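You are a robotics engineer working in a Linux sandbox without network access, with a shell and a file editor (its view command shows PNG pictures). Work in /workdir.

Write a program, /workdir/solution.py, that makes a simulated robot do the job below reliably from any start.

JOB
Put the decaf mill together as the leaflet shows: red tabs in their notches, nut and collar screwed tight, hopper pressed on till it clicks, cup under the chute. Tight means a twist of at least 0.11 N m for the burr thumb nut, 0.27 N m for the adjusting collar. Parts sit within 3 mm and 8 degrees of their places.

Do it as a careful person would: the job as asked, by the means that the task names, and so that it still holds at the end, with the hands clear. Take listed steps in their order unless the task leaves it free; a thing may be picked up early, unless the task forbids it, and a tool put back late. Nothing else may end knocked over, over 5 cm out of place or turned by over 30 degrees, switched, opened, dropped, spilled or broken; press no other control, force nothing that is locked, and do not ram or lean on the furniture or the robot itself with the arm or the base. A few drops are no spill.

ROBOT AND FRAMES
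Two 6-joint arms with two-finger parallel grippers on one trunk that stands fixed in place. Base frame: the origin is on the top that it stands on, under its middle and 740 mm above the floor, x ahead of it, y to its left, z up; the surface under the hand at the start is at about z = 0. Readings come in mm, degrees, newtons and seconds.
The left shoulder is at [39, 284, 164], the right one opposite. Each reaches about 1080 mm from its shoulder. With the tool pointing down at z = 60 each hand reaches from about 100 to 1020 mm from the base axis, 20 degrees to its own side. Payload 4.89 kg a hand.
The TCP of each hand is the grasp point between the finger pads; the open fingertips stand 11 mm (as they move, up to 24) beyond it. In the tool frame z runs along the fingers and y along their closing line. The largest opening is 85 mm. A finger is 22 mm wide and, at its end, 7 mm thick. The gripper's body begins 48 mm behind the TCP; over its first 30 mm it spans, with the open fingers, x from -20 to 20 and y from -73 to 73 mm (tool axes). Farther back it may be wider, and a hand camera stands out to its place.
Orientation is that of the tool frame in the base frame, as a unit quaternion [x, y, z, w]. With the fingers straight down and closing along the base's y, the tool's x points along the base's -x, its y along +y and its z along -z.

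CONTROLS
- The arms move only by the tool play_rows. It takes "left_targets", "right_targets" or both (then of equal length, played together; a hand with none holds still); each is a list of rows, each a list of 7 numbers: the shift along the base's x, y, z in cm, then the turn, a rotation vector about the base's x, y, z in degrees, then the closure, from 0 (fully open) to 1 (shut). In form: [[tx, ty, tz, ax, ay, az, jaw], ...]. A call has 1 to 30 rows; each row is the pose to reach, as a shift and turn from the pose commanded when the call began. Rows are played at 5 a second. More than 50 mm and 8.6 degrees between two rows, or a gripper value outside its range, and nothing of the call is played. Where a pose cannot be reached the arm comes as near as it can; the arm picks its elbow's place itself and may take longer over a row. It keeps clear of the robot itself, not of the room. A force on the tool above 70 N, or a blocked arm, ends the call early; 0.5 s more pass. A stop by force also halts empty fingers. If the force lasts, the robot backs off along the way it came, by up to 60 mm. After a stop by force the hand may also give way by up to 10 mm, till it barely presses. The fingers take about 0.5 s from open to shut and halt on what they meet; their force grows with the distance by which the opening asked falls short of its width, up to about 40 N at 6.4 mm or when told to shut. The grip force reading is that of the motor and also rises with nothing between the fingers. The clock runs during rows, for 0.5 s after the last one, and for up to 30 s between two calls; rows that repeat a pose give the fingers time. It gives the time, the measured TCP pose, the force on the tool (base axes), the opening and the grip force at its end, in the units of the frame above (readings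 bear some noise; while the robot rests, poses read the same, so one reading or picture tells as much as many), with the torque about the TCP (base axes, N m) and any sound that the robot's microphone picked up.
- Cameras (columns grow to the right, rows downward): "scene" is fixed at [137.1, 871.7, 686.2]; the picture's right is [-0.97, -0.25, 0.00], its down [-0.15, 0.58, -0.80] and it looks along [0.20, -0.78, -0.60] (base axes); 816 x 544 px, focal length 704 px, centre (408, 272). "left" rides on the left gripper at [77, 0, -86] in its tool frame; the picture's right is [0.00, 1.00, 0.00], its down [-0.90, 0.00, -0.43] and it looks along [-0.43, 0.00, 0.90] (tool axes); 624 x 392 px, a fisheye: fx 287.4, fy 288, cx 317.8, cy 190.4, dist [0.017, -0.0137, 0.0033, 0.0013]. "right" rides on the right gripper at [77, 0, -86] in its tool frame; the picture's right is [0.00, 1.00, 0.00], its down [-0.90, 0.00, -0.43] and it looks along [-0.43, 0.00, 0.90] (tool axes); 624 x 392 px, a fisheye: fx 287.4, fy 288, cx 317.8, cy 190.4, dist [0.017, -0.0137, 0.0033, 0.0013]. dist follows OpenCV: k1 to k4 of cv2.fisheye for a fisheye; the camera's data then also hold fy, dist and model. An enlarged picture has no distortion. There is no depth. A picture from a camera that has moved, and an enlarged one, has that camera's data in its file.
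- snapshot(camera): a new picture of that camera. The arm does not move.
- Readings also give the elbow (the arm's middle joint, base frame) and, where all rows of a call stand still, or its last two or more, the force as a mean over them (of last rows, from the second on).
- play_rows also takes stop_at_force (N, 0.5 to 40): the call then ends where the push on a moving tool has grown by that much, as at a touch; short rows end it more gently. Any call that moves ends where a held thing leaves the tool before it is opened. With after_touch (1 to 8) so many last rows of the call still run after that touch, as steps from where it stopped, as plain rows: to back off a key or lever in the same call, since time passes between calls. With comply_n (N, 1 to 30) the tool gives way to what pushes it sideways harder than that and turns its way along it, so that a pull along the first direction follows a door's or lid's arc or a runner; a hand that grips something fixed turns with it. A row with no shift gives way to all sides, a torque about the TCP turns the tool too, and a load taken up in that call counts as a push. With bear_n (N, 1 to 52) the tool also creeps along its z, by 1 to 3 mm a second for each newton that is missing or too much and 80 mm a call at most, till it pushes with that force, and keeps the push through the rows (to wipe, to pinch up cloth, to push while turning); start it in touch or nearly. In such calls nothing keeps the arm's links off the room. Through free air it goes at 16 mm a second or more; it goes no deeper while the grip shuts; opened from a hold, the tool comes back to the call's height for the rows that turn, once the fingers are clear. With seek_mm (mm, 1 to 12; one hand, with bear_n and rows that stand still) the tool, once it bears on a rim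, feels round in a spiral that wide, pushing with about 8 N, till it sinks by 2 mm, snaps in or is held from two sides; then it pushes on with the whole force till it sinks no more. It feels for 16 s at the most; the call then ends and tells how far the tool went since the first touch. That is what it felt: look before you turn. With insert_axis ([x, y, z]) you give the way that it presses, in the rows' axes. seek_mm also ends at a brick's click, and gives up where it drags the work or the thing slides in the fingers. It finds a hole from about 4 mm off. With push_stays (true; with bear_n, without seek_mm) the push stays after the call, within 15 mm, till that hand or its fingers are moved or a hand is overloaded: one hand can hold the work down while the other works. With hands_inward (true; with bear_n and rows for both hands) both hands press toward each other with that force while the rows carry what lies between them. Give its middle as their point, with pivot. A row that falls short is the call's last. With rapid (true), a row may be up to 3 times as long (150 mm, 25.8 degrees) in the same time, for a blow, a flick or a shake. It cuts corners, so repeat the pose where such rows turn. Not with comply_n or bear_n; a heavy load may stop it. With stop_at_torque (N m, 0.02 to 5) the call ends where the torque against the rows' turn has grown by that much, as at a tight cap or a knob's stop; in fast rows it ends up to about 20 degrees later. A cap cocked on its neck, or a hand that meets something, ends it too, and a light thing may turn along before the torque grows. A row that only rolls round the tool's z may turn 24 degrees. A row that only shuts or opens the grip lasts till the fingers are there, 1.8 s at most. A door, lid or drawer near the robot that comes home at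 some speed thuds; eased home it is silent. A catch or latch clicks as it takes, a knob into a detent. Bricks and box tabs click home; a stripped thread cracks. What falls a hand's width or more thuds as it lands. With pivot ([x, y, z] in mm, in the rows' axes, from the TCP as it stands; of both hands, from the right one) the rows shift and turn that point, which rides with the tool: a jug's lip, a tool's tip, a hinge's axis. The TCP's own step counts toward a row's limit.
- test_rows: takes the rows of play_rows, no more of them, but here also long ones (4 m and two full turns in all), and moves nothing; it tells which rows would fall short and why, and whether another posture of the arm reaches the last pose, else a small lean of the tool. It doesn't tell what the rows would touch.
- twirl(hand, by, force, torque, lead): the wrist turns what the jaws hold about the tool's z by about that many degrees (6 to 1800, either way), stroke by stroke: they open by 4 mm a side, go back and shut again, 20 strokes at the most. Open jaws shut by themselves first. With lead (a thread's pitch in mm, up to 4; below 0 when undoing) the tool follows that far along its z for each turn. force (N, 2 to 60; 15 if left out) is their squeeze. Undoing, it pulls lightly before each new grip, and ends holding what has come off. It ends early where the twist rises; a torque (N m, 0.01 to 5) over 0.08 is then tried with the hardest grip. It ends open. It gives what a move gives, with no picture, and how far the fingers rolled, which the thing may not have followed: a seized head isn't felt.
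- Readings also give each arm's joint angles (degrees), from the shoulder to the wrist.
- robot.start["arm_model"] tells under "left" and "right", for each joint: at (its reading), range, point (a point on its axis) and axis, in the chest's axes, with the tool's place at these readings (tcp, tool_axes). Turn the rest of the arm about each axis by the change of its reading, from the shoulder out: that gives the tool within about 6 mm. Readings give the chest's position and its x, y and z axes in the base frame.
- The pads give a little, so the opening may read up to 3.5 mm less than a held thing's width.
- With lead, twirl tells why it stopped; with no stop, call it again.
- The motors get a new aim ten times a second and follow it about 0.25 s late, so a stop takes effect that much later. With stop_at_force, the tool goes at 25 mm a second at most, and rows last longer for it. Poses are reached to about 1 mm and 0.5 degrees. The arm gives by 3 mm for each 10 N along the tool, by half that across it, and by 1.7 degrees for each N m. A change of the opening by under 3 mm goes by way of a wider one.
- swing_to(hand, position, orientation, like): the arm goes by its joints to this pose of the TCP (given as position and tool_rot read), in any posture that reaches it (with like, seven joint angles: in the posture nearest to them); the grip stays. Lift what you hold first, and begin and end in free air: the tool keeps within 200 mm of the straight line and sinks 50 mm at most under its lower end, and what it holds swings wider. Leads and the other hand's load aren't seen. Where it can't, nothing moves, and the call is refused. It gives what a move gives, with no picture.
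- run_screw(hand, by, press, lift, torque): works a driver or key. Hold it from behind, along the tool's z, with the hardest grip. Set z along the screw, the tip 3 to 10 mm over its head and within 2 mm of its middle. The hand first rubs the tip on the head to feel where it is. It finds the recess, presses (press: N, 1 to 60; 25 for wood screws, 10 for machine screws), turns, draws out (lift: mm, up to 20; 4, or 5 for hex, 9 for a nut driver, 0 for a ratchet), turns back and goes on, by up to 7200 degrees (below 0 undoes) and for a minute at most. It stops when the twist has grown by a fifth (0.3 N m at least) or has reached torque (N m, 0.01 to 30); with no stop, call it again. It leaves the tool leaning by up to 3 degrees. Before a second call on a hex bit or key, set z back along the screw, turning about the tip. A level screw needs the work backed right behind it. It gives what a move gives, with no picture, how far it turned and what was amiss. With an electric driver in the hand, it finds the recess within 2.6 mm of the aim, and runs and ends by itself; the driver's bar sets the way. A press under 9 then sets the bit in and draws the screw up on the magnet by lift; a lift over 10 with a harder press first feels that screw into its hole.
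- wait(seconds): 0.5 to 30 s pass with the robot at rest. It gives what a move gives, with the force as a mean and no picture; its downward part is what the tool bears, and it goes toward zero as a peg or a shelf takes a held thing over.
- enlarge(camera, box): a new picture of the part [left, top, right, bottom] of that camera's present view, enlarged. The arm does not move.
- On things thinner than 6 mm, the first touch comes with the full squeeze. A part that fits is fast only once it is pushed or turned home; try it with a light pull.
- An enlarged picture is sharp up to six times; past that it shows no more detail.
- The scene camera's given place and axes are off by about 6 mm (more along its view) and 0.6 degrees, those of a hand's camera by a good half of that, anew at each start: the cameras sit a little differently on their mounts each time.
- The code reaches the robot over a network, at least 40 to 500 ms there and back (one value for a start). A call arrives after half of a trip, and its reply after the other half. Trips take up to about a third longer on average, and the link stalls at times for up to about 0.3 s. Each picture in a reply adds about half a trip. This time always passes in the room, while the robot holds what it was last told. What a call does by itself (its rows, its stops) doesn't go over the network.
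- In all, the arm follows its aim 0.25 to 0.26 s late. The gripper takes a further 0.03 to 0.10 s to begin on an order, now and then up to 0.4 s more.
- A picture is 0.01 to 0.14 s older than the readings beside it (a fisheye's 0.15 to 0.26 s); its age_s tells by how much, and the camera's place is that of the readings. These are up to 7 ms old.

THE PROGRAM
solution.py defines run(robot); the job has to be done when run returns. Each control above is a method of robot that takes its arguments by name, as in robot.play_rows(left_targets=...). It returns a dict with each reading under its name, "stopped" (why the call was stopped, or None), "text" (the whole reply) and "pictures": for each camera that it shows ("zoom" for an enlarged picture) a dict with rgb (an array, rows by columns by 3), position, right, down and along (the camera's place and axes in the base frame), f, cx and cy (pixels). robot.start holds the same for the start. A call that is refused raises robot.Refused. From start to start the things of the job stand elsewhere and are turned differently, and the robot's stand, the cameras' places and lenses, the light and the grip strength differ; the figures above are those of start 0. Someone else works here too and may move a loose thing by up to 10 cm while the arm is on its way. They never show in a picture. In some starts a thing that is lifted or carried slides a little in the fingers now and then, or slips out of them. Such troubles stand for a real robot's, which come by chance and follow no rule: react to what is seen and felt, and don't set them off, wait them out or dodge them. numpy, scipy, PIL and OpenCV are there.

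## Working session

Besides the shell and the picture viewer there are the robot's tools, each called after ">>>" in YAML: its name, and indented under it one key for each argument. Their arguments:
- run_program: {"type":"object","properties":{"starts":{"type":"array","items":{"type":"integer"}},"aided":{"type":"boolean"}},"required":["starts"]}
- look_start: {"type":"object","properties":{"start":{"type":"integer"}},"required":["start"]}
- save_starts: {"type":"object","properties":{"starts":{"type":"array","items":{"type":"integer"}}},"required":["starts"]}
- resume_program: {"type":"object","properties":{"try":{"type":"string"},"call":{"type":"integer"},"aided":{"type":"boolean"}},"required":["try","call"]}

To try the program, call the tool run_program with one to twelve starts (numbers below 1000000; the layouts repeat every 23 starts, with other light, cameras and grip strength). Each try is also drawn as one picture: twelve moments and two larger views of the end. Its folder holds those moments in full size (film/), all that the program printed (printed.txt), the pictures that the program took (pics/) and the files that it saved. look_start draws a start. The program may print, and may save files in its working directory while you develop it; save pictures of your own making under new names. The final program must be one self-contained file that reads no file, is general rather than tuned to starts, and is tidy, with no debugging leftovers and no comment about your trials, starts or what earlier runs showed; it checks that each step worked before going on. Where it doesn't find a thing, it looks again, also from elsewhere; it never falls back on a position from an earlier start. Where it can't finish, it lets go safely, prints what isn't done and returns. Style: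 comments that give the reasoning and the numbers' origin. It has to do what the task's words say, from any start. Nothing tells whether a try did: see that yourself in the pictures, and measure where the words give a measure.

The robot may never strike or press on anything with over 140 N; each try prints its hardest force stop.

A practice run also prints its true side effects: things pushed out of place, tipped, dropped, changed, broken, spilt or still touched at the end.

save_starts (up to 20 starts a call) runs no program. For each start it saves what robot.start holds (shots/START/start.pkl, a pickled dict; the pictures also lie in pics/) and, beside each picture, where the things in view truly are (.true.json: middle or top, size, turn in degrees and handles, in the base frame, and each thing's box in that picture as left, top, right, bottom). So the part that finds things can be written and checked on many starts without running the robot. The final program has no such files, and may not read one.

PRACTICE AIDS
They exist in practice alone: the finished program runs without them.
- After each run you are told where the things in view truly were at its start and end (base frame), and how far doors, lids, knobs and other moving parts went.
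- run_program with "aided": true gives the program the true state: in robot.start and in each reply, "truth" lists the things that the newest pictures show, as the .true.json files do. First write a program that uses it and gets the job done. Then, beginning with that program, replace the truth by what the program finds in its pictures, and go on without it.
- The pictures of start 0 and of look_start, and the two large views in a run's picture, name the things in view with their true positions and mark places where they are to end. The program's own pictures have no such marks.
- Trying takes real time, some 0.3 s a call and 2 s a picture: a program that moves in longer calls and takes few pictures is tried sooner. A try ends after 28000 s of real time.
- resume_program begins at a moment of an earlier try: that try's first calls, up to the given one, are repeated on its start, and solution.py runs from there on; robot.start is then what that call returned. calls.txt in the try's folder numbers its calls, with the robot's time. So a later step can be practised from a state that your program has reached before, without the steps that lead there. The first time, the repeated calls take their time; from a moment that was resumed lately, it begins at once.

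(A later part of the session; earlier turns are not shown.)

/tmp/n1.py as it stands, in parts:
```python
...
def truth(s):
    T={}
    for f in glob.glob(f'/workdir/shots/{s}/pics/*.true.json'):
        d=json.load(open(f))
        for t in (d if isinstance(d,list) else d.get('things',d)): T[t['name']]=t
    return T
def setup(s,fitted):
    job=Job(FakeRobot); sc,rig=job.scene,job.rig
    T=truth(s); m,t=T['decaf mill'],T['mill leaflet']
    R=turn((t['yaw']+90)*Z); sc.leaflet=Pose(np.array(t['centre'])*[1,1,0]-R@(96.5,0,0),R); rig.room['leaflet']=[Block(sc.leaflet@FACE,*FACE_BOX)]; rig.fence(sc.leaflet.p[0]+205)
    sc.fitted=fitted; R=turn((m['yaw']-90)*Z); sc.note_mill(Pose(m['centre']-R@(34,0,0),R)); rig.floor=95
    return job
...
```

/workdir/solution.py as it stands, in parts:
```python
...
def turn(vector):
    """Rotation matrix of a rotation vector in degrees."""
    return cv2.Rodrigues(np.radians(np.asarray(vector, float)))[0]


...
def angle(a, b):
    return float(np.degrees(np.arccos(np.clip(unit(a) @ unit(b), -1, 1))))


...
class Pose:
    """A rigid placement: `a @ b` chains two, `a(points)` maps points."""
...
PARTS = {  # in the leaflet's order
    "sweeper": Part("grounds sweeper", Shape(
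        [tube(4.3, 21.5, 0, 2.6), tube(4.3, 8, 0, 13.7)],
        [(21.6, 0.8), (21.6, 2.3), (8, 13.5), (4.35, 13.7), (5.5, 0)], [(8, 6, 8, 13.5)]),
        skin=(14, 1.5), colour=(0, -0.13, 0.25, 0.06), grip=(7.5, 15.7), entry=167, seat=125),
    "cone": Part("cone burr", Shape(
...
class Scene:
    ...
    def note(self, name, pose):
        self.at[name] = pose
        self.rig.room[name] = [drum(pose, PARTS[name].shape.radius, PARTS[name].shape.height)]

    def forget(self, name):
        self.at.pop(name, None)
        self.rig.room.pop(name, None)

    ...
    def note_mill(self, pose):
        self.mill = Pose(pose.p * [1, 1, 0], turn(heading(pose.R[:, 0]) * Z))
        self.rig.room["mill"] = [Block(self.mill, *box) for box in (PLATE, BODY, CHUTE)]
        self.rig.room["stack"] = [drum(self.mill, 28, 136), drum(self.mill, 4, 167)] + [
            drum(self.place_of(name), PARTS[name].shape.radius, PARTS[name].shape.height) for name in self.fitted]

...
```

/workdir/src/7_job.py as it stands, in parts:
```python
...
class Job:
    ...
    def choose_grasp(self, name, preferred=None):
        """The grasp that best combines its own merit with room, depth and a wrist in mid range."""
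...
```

```bash
cd /workdir; cp src/7_job.py dev/7_job_push_unfinished.py; cp /tmp/src_044/* src/; dev/build.sh; md5sum solution.py dev/solution_044.py; cat > /tmp/b2.py <<'E'
__name__='x'
exec(open('/tmp/n1.py').read())
for s in eval(sys.argv[1]):
    job=setup(s,[]); sc,rig=job.scene,job.rig; T=truth(s)
    sc.boards=[Pose(np.array(T[b]['centre'])*[1,1,0],turn((T[b]['yaw']+90)*Z)) for b in ('mill parts board','mill fittings board') if b in T]
    for n,p in PARTS.items():
        if p.title in T: sc.note(n,Pose(np.array(T[p.title]['centre'])-p.middle))
    out=[]
    for n in PARTS:
        if n in sc.at:
            try: g=job.choose_grasp(n); out.append(f'{n}:{g.hand[0]}{angle(g.local.axis,-Z):.0f}/{g.merit:.0f}')
            except Trouble as e: out.append(f'{n}:!!CROWDED')
        else: out.append(f'{n}:?')
        sc.forget(n); sc.fitted.append(n); sc.note_mill(sc.mill)
    print(s,*out,flush=True)
E
(timeout 70 python3 /tmp/b2.py "(1,2,5,7,9,10,11)" & timeout 70 python3 /tmp/b2.py "(14,15,16,17,18,22)"; wait)
```

```text
17a5a8e1626c923f586cb3ed2c388346  solution.py
17a5a8e1626c923f586cb3ed2c388346  dev/solution_044.py
14 sweeper:l0/1 cone:l0/2 nut:l0/2 ring:l0/7 collar:l0/2 seal:r0/2 hopper:r0/1 lid:r0/2 cup:r18/6
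1 sweeper:r0/-2 cone:l0/2 nut:r0/1 ring:l0/7 collar:l0/2 seal:l0/1 hopper:r0/2 lid:r14/-4 cup:r18/6
15 sweeper:l0/2 cone:l0/2 nut:l0/1 ring:r0/2 collar:l0/2 seal:r0/1 hopper:r0/2 lid:r0/1 cup:r18/6
2 sweeper:l0/2 cone:l0/1 nut:l0/2 ring:l0/5 collar:l0/2 seal:l0/-2 hopper:r0/2 lid:r0/2 cup:r18/6
16 sweeper:r0/0 cone:l0/2 nut:r0/-2 ring:l0/7 collar:l0/1 seal:r0/2 hopper:l0/-0 lid:r0/2 cup:l18/6
5 sweeper:l0/2 cone:l0/2 nut:l0/2 ring:l0/7 collar:l0/2 seal:l0/0 hopper:r0/2 lid:r0/2 cup:r18/5
7 sweeper:l0/2 cone:r0/-2 nut:r0/-2 ring:l0/7 collar:r0/-2 seal:l0/-2 hopper:r0/2 lid:r0/2 cup:r18/5
17 sweeper:r14/-5 cone:r0/-2 nut:l0/2 ring:l0/7 collar:r0/-2 seal:l0/-2 hopper:r0/2 lid:l0/-2 cup:r18/6
9 sweeper:r0/2 cone:l0/2 nut:l0/2 ring:r0/3 collar:r0/-2 seal:r0/0 hopper:r0/2 lid:r0/2 cup:r18/6
18 sweeper:l0/2 cone:l0/2 nut:l0/2 ring:r0/3 collar:l0/2 seal:r0/2 hopper:r0/2 lid:l0/-2 cup:r18/6
10 sweeper:r0/1 cone:l0/2 nut:r0/2 ring:r0/3 collar:l0/2 seal:r0/2 hopper:r0/2 lid:l0/-2 cup:r18/6
22 sweeper:l0/2 cone:l0/-1 nut:l0/2 ring:r0/3 collar:r0/-2 seal:r0/2 hopper:l0/0 lid:r0/2 cup:r18/6
11 sweeper:r14/-5 cone:l0/2 nut:l0/2 ring:l0/7 collar:l0/2 seal:r0/1 hopper:r0/2 lid:l0/-2 cup:l18/6
```

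>>> run_program:
  starts: [2370,2376,2378,2380,2385,2386]

```text
start 2370: the program ran to its end; ended at 882 s after 464 calls; force stops 0; side effects: none; picture: runs/045_start2370/film.png
truly, at the start (base frame, mm): decaf mill middle [269.0, -50.0, 84.0], turned -93.0 degrees; grounds sweeper middle [151.0, 279.0, 7.0], turned -114.0 degrees; cone burr middle [370.0, 165.0, 17.0], turned 51.0 degrees; ring burr middle [379.0, 350.0, 18.0], turned -88.0 degrees; hopper seal middle [271.0, 64.0, 12.0], turned 142.0 degrees; small hopper lid middle [191.0, -288.0, 18.0], turned -65.0 degrees; grounds cup middle [178.0, -180.0, 28.0], turned -23.0 degrees; burr thumb nut middle [431.0, -66.0, 7.0], turned -26.0 degrees; adjusting collar middle [144.0, 123.0, 9.0], turned 47.0 degrees; small hopper middle [436.0, -327.0, 44.0], turned -74.0 degrees; mill leaflet middle [603.0, 210.0, 133.0], turned -87.0 degrees; mill parts board middle [340.0, 170.0, 4.0], turned -90.0 degrees; mill fittings board middle [349.0, -252.0, 4.0], turned -94.0 degrees
truly, at the end (base frame, mm): decaf mill middle [269.0, -51.0, 84.0], turned -93.0 degrees; grounds sweeper middle [303.0, -52.0, 132.0], turned -145.0 degrees; cone burr middle [303.0, -52.0, 148.0], turned 18.0 degrees; ring burr middle [303.0, -52.0, 149.0], turned -93.0 degrees; hopper seal middle [303.0, -52.0, 151.0], turned 137.0 degrees; small hopper lid middle [303.0, -53.0, 235.0], turned -54.0 degrees; grounds cup middle [221.0, -48.0, 42.0], turned -131.0 degrees; burr thumb nut middle [303.0, -52.0, 164.0], turned -57.0 degrees; adjusting collar middle [303.0, -52.0, 138.0], turned 28.0 degrees; small hopper middle [303.0, -52.0, 192.0], turned -32.0 degrees; mill fittings board middle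 [349.0, -252.0, 4.0], turned -94.0 degrees; mill leaflet middle [603.0, 210.0, 133.0], turned -87.0 degrees; mill parts board middle [340.0, 170.0, 4.0], turned -90.0 degrees
grounds sweeper: in place
cone burr: in place
burr thumb nut: in place
ring burr: the ring burr is not where it was
ring burr: in place
adjusting collar: in place
hopper seal: in place
small hopper: in place
small hopper lid: in place
grounds cup: in place
The mill is put together.

start 2376: the program ran to its end; ended at 1829 s after 841 calls; force stops 0; side effects: none; picture: runs/045_start2376/film.png
truly, at the start (base frame, mm): decaf mill middle [340.0, 10.0, 84.0], turned -90.0 degrees; grounds sweeper middle [268.0, 100.0, 15.0], turned 93.0 degrees; cone burr middle [142.0, 222.0, 9.0], turned 155.0 degrees; ring burr middle [346.0, 144.0, 26.0], turned -169.0 degrees; hopper seal middle [196.0, -280.0, 9.0], turned 6.0 degrees; small hopper lid middle [296.0, -299.0, 22.0], turned 76.0 degrees; grounds cup middle [497.0, -36.0, 28.0], turned 38.0 degrees; burr thumb nut middle [144.0, 288.0, 7.0], turned -168.0 degrees; adjusting collar middle [243.0, 378.0, 9.0], turned 92.0 degrees; small hopper middle [450.0, -239.0, 44.0], turned 38.0 degrees; mill leaflet middle [612.0, 345.0, 133.0], turned -90.0 degrees; mill parts board middle [339.0, 204.0, 4.0], turned -90.0 degrees; mill fittings board middle [340.0, -200.0, 4.0], turned -90.0 degrees
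truly, at the end (base frame, mm): decaf mill middle [340.0, 10.0, 84.0], turned -90.0 degrees; grounds sweeper middle [373.0, 9.0, 132.0], turned 90.0 degrees; cone burr middle [373.0, 10.0, 148.0], turned -90.0 degrees; ring burr middle [374.0, 9.0, 149.0], turned 90.0 degrees; hopper seal middle [373.0, 9.0, 151.0], turned -38.0 degrees; small hopper lid middle [373.0, 9.0, 235.0], turned 120.0 degrees; grounds cup middle [292.0, 9.0, 42.0], turned -68.0 degrees; burr thumb nut middle [374.0, 10.0, 164.0], turned -76.0 degrees; adjusting collar middle [374.0, 10.0, 138.0], turned 45.0 degrees; small hopper middle [374.0, 10.0, 192.0], turned 83.0 degrees; mill leaflet middle [612.0, 345.0, 133.0], turned -90.0 degrees; mill parts board middle [339.0, 204.0, 4.0], turned -90.0 degrees; mill fittings board middle [340.0, -200.0, 4.0], turned -90.0 degrees
grounds sweeper: in place
cone burr: it slipped out of the fingers
cone burr: in place
burr thumb nut: it slipped out of the fingers
burr thumb nut: it slipped out of the fingers
burr thumb nut: it slipped out of the fingers
burr thumb nut: in place
ring burr: in place
adjusting collar: in place
hopper seal: the hopper seal is not where it was
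hopper seal: it slipped out of the fingers
hopper seal: in place
small hopper: in place
small hopper lid: in place
grounds cup: in place
The mill is put together.

start 2378: the program ran to its end; ended at 1183 s after 591 calls; force stops 0; side effects: none; picture: runs/045_start2378/film.png
truly, at the start (base frame, mm): decaf mill middle [331.0, 19.0, 84.0], turned -94.0 degrees; grounds sweeper middle [210.0, -118.0, 14.0], turned -169.0 degrees; cone burr middle [278.0, 182.0, 17.0], turned -7.0 degrees; ring burr middle [279.0, 350.0, 22.0], turned 113.0 degrees; hopper seal middle [182.0, -9.0, 5.0], turned -74.0 degrees; small hopper lid middle [297.0, -109.0, 22.0], turned 98.0 degrees; grounds cup middle [202.0, -288.0, 33.0], turned -164.0 degrees; burr thumb nut middle [459.0, 127.0, 15.0], turned -114.0 degrees; adjusting collar middle [154.0, 208.0, 9.0], turned 166.0 degrees; small hopper middle [407.0, -294.0, 44.0], turned -61.0 degrees; mill leaflet middle [602.0, 327.0, 133.0], turned -90.0 degrees; mill fittings board middle [340.0, -200.0, 4.0], turned -90.0 degrees
truly, at the end (base frame, mm): decaf mill middle [330.0, 18.0, 84.0], turned -94.0 degrees; grounds sweeper middle [364.0, 16.0, 132.0], turned -178.0 degrees; cone burr middle [364.0, 16.0, 148.0], turned -8.0 degrees; ring burr middle [364.0, 16.0, 149.0], turned 87.0 degrees; hopper seal middle [364.0, 16.0, 151.0], turned -78.0 degrees; small hopper lid middle [364.0, 16.0, 235.0], turned 114.0 degrees; grounds cup middle [283.0, 21.0, 42.0], turned -32.0 degrees; burr thumb nut middle [364.0, 16.0, 164.0], turned 21.0 degrees; adjusting collar middle [364.0, 16.0, 138.0], turned 122.0 degrees; small hopper middle [364.0, 16.0, 192.0], turned -19.0 degrees;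 mill leaflet middle [602.0, 327.0, 133.0], turned -90.0 degrees; mill parts board middle [340.0, 220.0, 4.0], turned -90.0 degrees; mill fittings board middle [340.0, -200.0, 4.0], turned -90.0 degrees
grounds sweeper: in place
cone burr: in place
burr thumb nut: it slipped out of the fingers
burr thumb nut: it slipped out of the fingers
burr thumb nut: in place
ring burr: in place
adjusting collar: in place
hopper seal: in place
small hopper: in place
small hopper lid: in place
grounds cup: in place
The mill is put together.

start 2380: the program ran to its end; ended at 1218 s after 652 calls; force stops 0; side effects: none; picture: runs/045_start2380/film.png
truly, at the start (base frame, mm): decaf mill middle [328.0, -43.0, 84.0], turned -88.0 degrees; grounds sweeper middle [468.0, -27.0, 7.0], turned -102.0 degrees; cone burr middle [287.0, 137.0, 17.0], turned -18.0 degrees; ring burr middle [356.0, 187.0, 26.0], turned -16.0 degrees; hopper seal middle [166.0, -63.0, 5.0], turned -92.0 degrees; small hopper lid middle [276.0, -366.0, 20.0], turned 122.0 degrees; grounds cup middle [232.0, 69.0, 36.0], turned -21.0 degrees; burr thumb nut middle [323.0, 303.0, 7.0], turned 58.0 degrees; adjusting collar middle [155.0, 166.0, 9.0], turned 33.0 degrees; small hopper middle [461.0, -172.0, 44.0], turned 55.0 degrees; mill leaflet middle [600.0, 258.0, 133.0], turned -88.0 degrees; mill fittings board middle [340.0, -250.0, 4.0], turned -90.0 degrees
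truly, at the end (base frame, mm): decaf mill middle [328.0, -44.0, 84.0], turned -88.0 degrees; grounds sweeper middle [362.0, -42.0, 132.0], turned -86.0 degrees; cone burr middle [362.0, -42.0, 148.0], turned -43.0 degrees; ring burr middle [362.0, -43.0, 149.0], turned -88.0 degrees; hopper seal middle [362.0, -43.0, 151.0], turned -106.0 degrees; small hopper lid middle [361.0, -43.0, 235.0], turned 144.0 degrees; grounds cup middle [279.0, -44.0, 42.0], turned 5.0 degrees; burr thumb nut middle [362.0, -43.0, 164.0], turned 20.0 degrees; adjusting collar middle [362.0, -43.0, 138.0], turned 25.0 degrees; small hopper middle [362.0, -43.0, 192.0], turned 67.0 degrees; mill leaflet middle [600.0, 258.0, 133.0], turned -88.0 degrees; mill fittings board middle [340.0, -250.0, 4.0], turned -90.0 degrees; mill parts board middle [340.0, 170.0, 4.0], turned -90.0 degrees
grounds sweeper: the grounds sweeper is not where it was
grounds sweeper: in place
cone burr: in place
burr thumb nut: in place
ring burr: in place
adjusting collar: in place
hopper seal: in place
small hopper: in place
small hopper lid: it slipped out of the fingers
small hopper lid: in place
grounds cup: it is not seen to sit in its place
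grounds cup: in place
The mill is put together.

start 2385: the program ran to its end; ended at 939 s after 415 calls; force stops 0; side effects: none; picture: runs/045_start2385/film.png
truly, at the start (base frame, mm): decaf mill middle [337.0, -44.0, 84.0], turned -84.0 degrees; grounds sweeper middle [123.0, -19.0, 7.0], turned -52.0 degrees; cone burr middle [348.0, 177.0, 17.0], turned 28.0 degrees; ring burr middle [319.0, 356.0, 18.0], turned -130.0 degrees; hopper seal middle [411.0, -343.0, 13.0], turned 41.0 degrees; small hopper lid middle [295.0, -195.0, 22.0], turned 65.0 degrees; grounds cup middle [376.0, 98.0, 36.0], turned -92.0 degrees; burr thumb nut middle [184.0, 319.0, 7.0], turned -35.0 degrees; adjusting collar middle [211.0, 87.0, 15.0], turned 69.0 degrees; small hopper middle [495.0, -4.0, 36.0], turned -91.0 degrees; mill leaflet middle [603.0, 271.0, 133.0], turned -91.0 degrees; mill fittings board middle [337.0, -247.0, 4.0], turned -94.0 degrees; mill parts board middle [339.0, 172.0, 4.0], turned -88.0 degrees
truly, at the end (base frame, mm): decaf mill middle [336.0, -44.0, 84.0], turned -84.0 degrees; grounds sweeper middle [370.0, -41.0, 132.0], turned -148.0 degrees; cone burr middle [371.0, -41.0, 148.0], turned 5.0 degrees; ring burr middle [370.0, -41.0, 149.0], turned 96.0 degrees; hopper seal middle [370.0, -41.0, 151.0], turned 92.0 degrees; small hopper lid middle [371.0, -41.0, 235.0], turned 87.0 degrees; grounds cup middle [288.0, -48.0, 42.0], turned -55.0 degrees; burr thumb nut middle [370.0, -41.0, 164.0], turned -86.0 degrees; adjusting collar middle [370.0, -41.0, 138.0], turned 63.0 degrees; small hopper middle [370.0, -41.0, 192.0], turned -115.0 degrees; mill leaflet middle [603.0, 271.0, 133.0], turned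 -91.0 degrees; mill fittings board middle [337.0, -247.0, 4.0], turned -94.0 degrees; mill parts board middle [339.0, 172.0, 4.0], turned -88.0 degrees
grounds sweeper: in place
cone burr: in place
burr thumb nut: in place
ring burr: in place
adjusting collar: in place
hopper seal: in place
small hopper: in place
small hopper lid: in place
grounds cup: in place
The mill is put together.

start 2386: the program ran to its end; ended at 892 s after 432 calls; force stops 0; side effects: none; picture: runs/045_start2386/film.png
truly, at the start (base frame, mm): decaf mill middle [286.0, 1.0, 84.0], turned -100.0 degrees; grounds sweeper middle [95.0, -44.0, 7.0], turned 24.0 degrees; cone burr middle [266.0, 338.0, 13.0], turned -149.0 degrees; ring burr middle [107.0, 155.0, 24.0], turned 114.0 degrees; hopper seal middle [103.0, -154.0, 10.0], turned 24.0 degrees; small hopper lid middle [168.0, -253.0, 22.0], turned -176.0 degrees; grounds cup middle [186.0, -357.0, 28.0], turned -153.0 degrees; burr thumb nut middle [307.0, 206.0, 15.0], turned -86.0 degrees; adjusting collar middle [173.0, 295.0, 17.0], turned 83.0 degrees; small hopper middle [366.0, -297.0, 42.0], turned -149.0 degrees; mill leaflet middle [512.0, 297.0, 133.0], turned -88.0 degrees; mill parts board middle [240.0, 220.0, 4.0], turned -90.0 degrees
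truly, at the end (base frame, mm): decaf mill middle [286.0, 1.0, 84.0], turned -100.0 degrees; cone burr middle [320.0, -5.0, 148.0], turned 169.0 degrees; hopper seal middle [321.0, -4.0, 151.0], turned -1.0 degrees; small hopper lid middle [319.0, -4.0, 235.0], turned -142.0 degrees; grounds cup middle [238.0, 10.0, 42.0], turned -12.0 degrees; burr thumb nut middle [320.0, -5.0, 164.0], turned -127.0 degrees; adjusting collar middle [320.0, -5.0, 138.0], turned 41.0 degrees; small hopper middle [320.0, -5.0, 192.0], turned -100.0 degrees; mill leaflet middle [512.0, 297.0, 133.0], turned -88.0 degrees; mill parts board middle [240.0, 220.0, 4.0], turned -90.0 degrees; mill fittings board middle [243.0, -207.0, 4.0], turned -89.0 degrees
grounds sweeper: in place
cone burr: in place
burr thumb nut: in place
ring burr: in place
adjusting collar: in place
hopper seal: in place
small hopper: in place
small hopper lid: in place
grounds cup: in place
The mill is put together.
```

```bash
cd /workdir; cat > /tmp/fin.py <<'E'
import numpy as np,cv2,glob
D={2373:(531,-10,97,578,-5),2382:(460,-67,88,508,-68),2388:(300,48,94,348,51),2375:(207,10,-100,160,18),2377:(240,10,-90,191,10),2390:(340,10,-90,293,9),2372:(308,-30,-87,260,-31),2389:(335,9,-97,288,15),2369:(324,4,-92,275,5),2370:(269,-51,-93,221,-48),2376:(340,10,-90,292,9),2378:(330,18,-94,283,21),2380:(328,-44,-88,279,-44),2385:(336,-44,-84,288,-48),2386:(286,1,-100,238,10)}
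print({s:round(float(np.hypot(cx-x-48*np.cos(np.radians(a-90)),cy-y-48*np.sin(np.radians(a-90)))),1) for s,(x,y,a,cx,cy) in D.items()})
ims=[]
for s in (2390,2372,2389,2369,2370,2376,2378,2380,2385,2386,2373,2388):
    im=cv2.imread(glob.glob(f'runs/04[45]_start{s}/film.png')[0])[400:600,960:1280]; im=cv2.resize(im,None,fx=1.4,fy=1.4); cv2.putText(im,str(s),(80,16),0,.6,(0,255,255),2); ims.append(im)
cv2.imwrite('view/ends045.png',np.vstack([np.hstack(ims[i:i+4]) for i in (0,4,8)]))
E
python3 /tmp/fin.py; grep -c "slipped" runs/04[45]_*/printed.txt | grep -v ':0'; md5sum solution.py runs/045_start2386/solution.py; awk 'length>120' solution.py | wc -l; grep -n -i -E "trial|debug|truth|pickle|start [0-9]" solution.py
```

```text
{2373: 1.1, 2382: 0.7, 2388: 0.4, 2375: 0.4, 2377: 1.0, 2390: 1.4, 2372: 1.5, 2389: 0.7, 2369: 1.2, 2370: 0.5, 2376: 1.0, 2378: 0.9, 2380: 2.0, 2385: 1.1, 2386: 1.0}
runs/044_start2381/printed.txt:4
runs/045_start2376/printed.txt:5
runs/045_start2378/printed.txt:2
runs/045_start2380/printed.txt:1
17a5a8e1626c923f586cb3ed2c388346  solution.py
17a5a8e1626c923f586cb3ed2c388346  runs/045_start2386/solution.py
0
```

View /workdir/view/ends045.png

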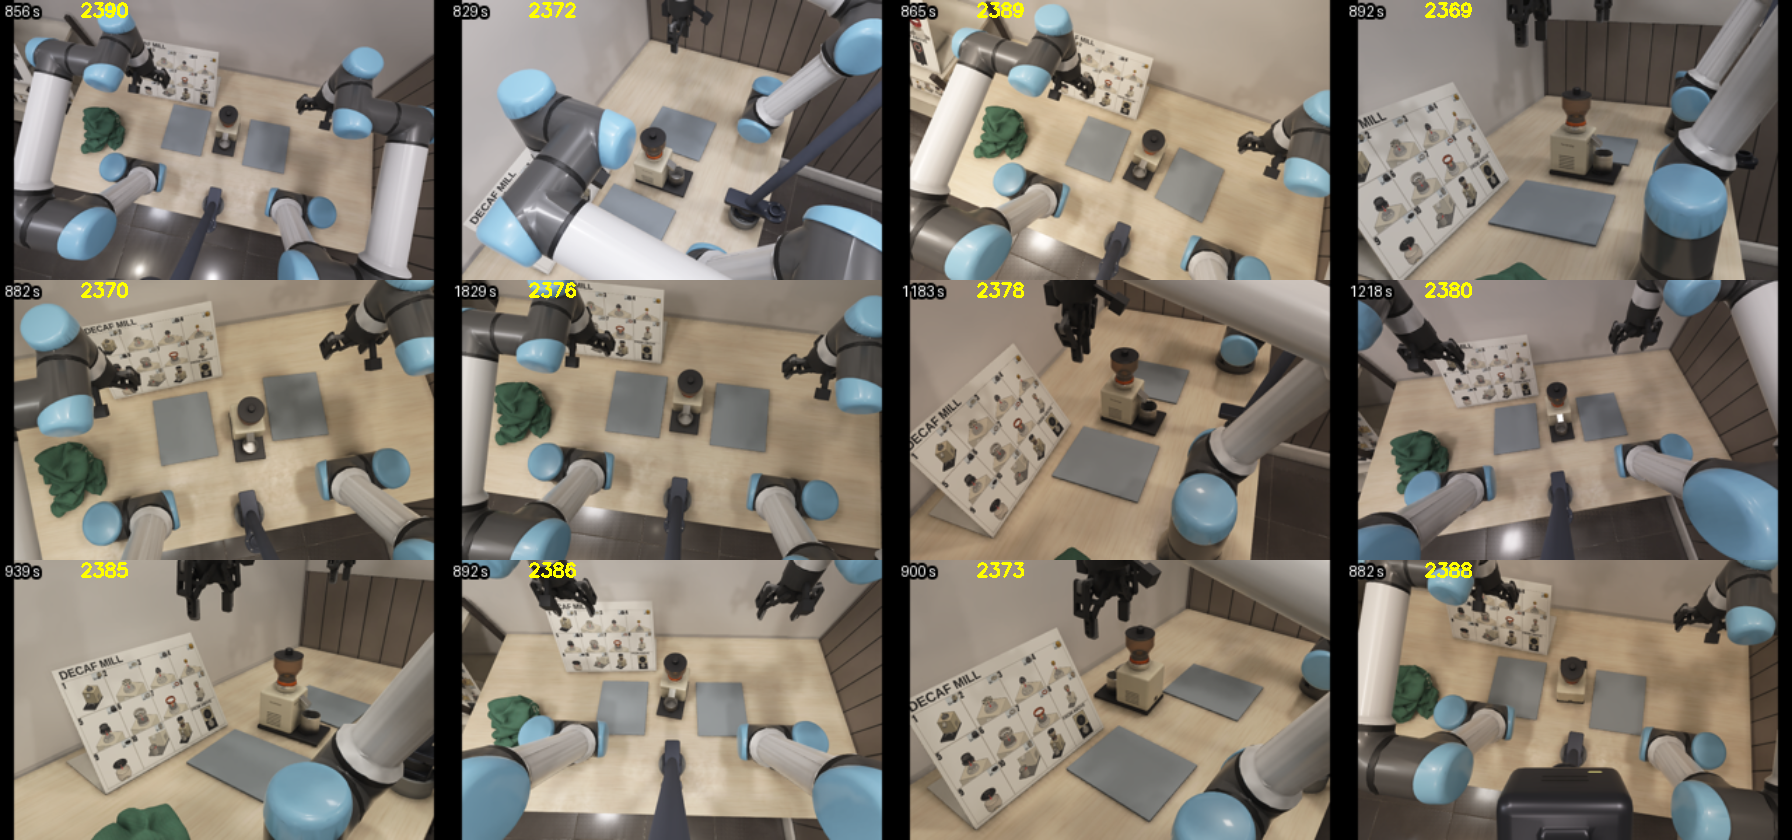

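View /workdir/runs/044_start2389/film.png

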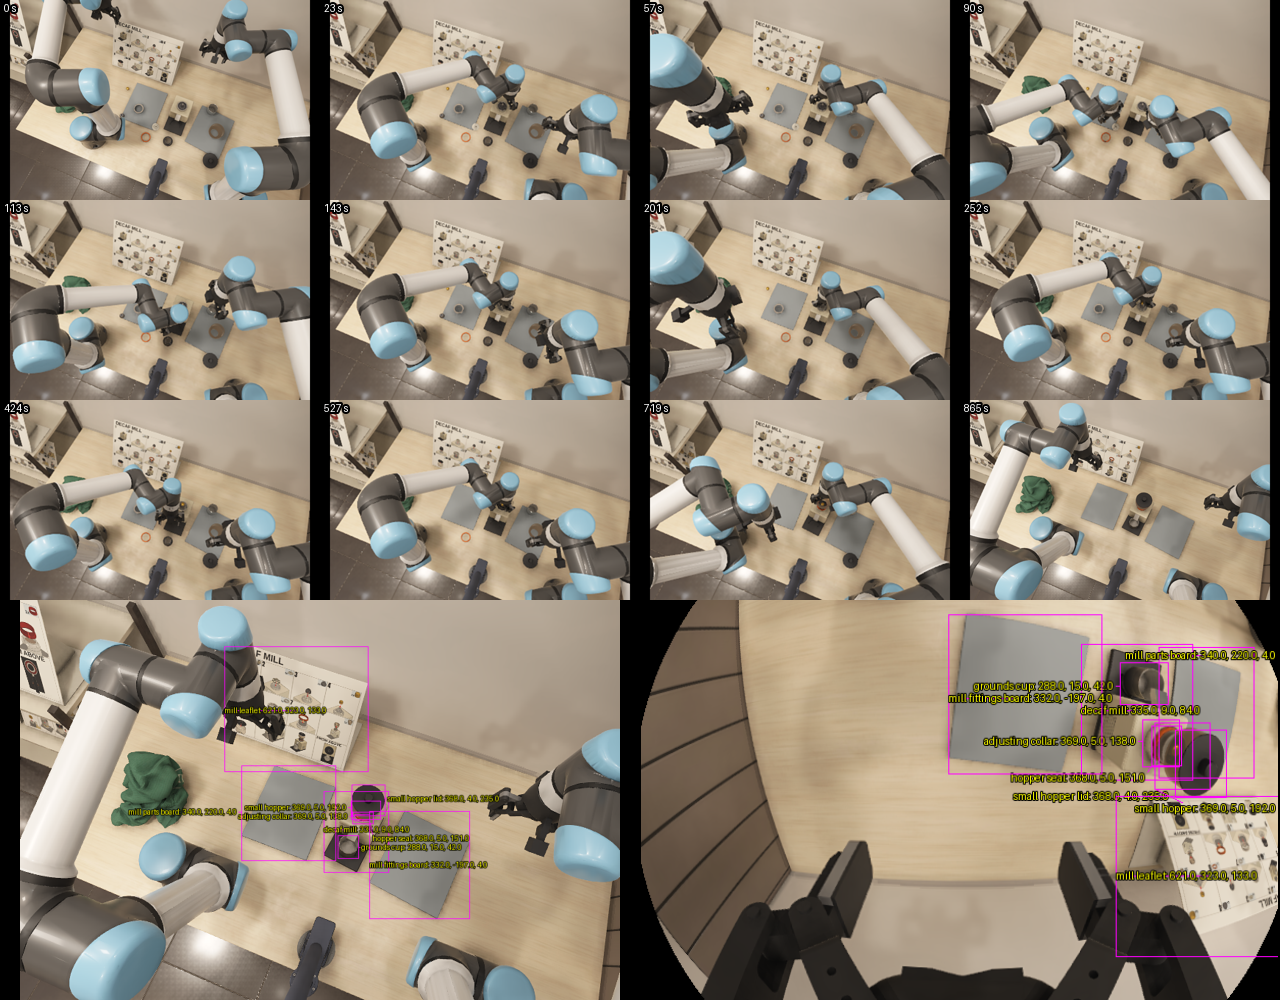

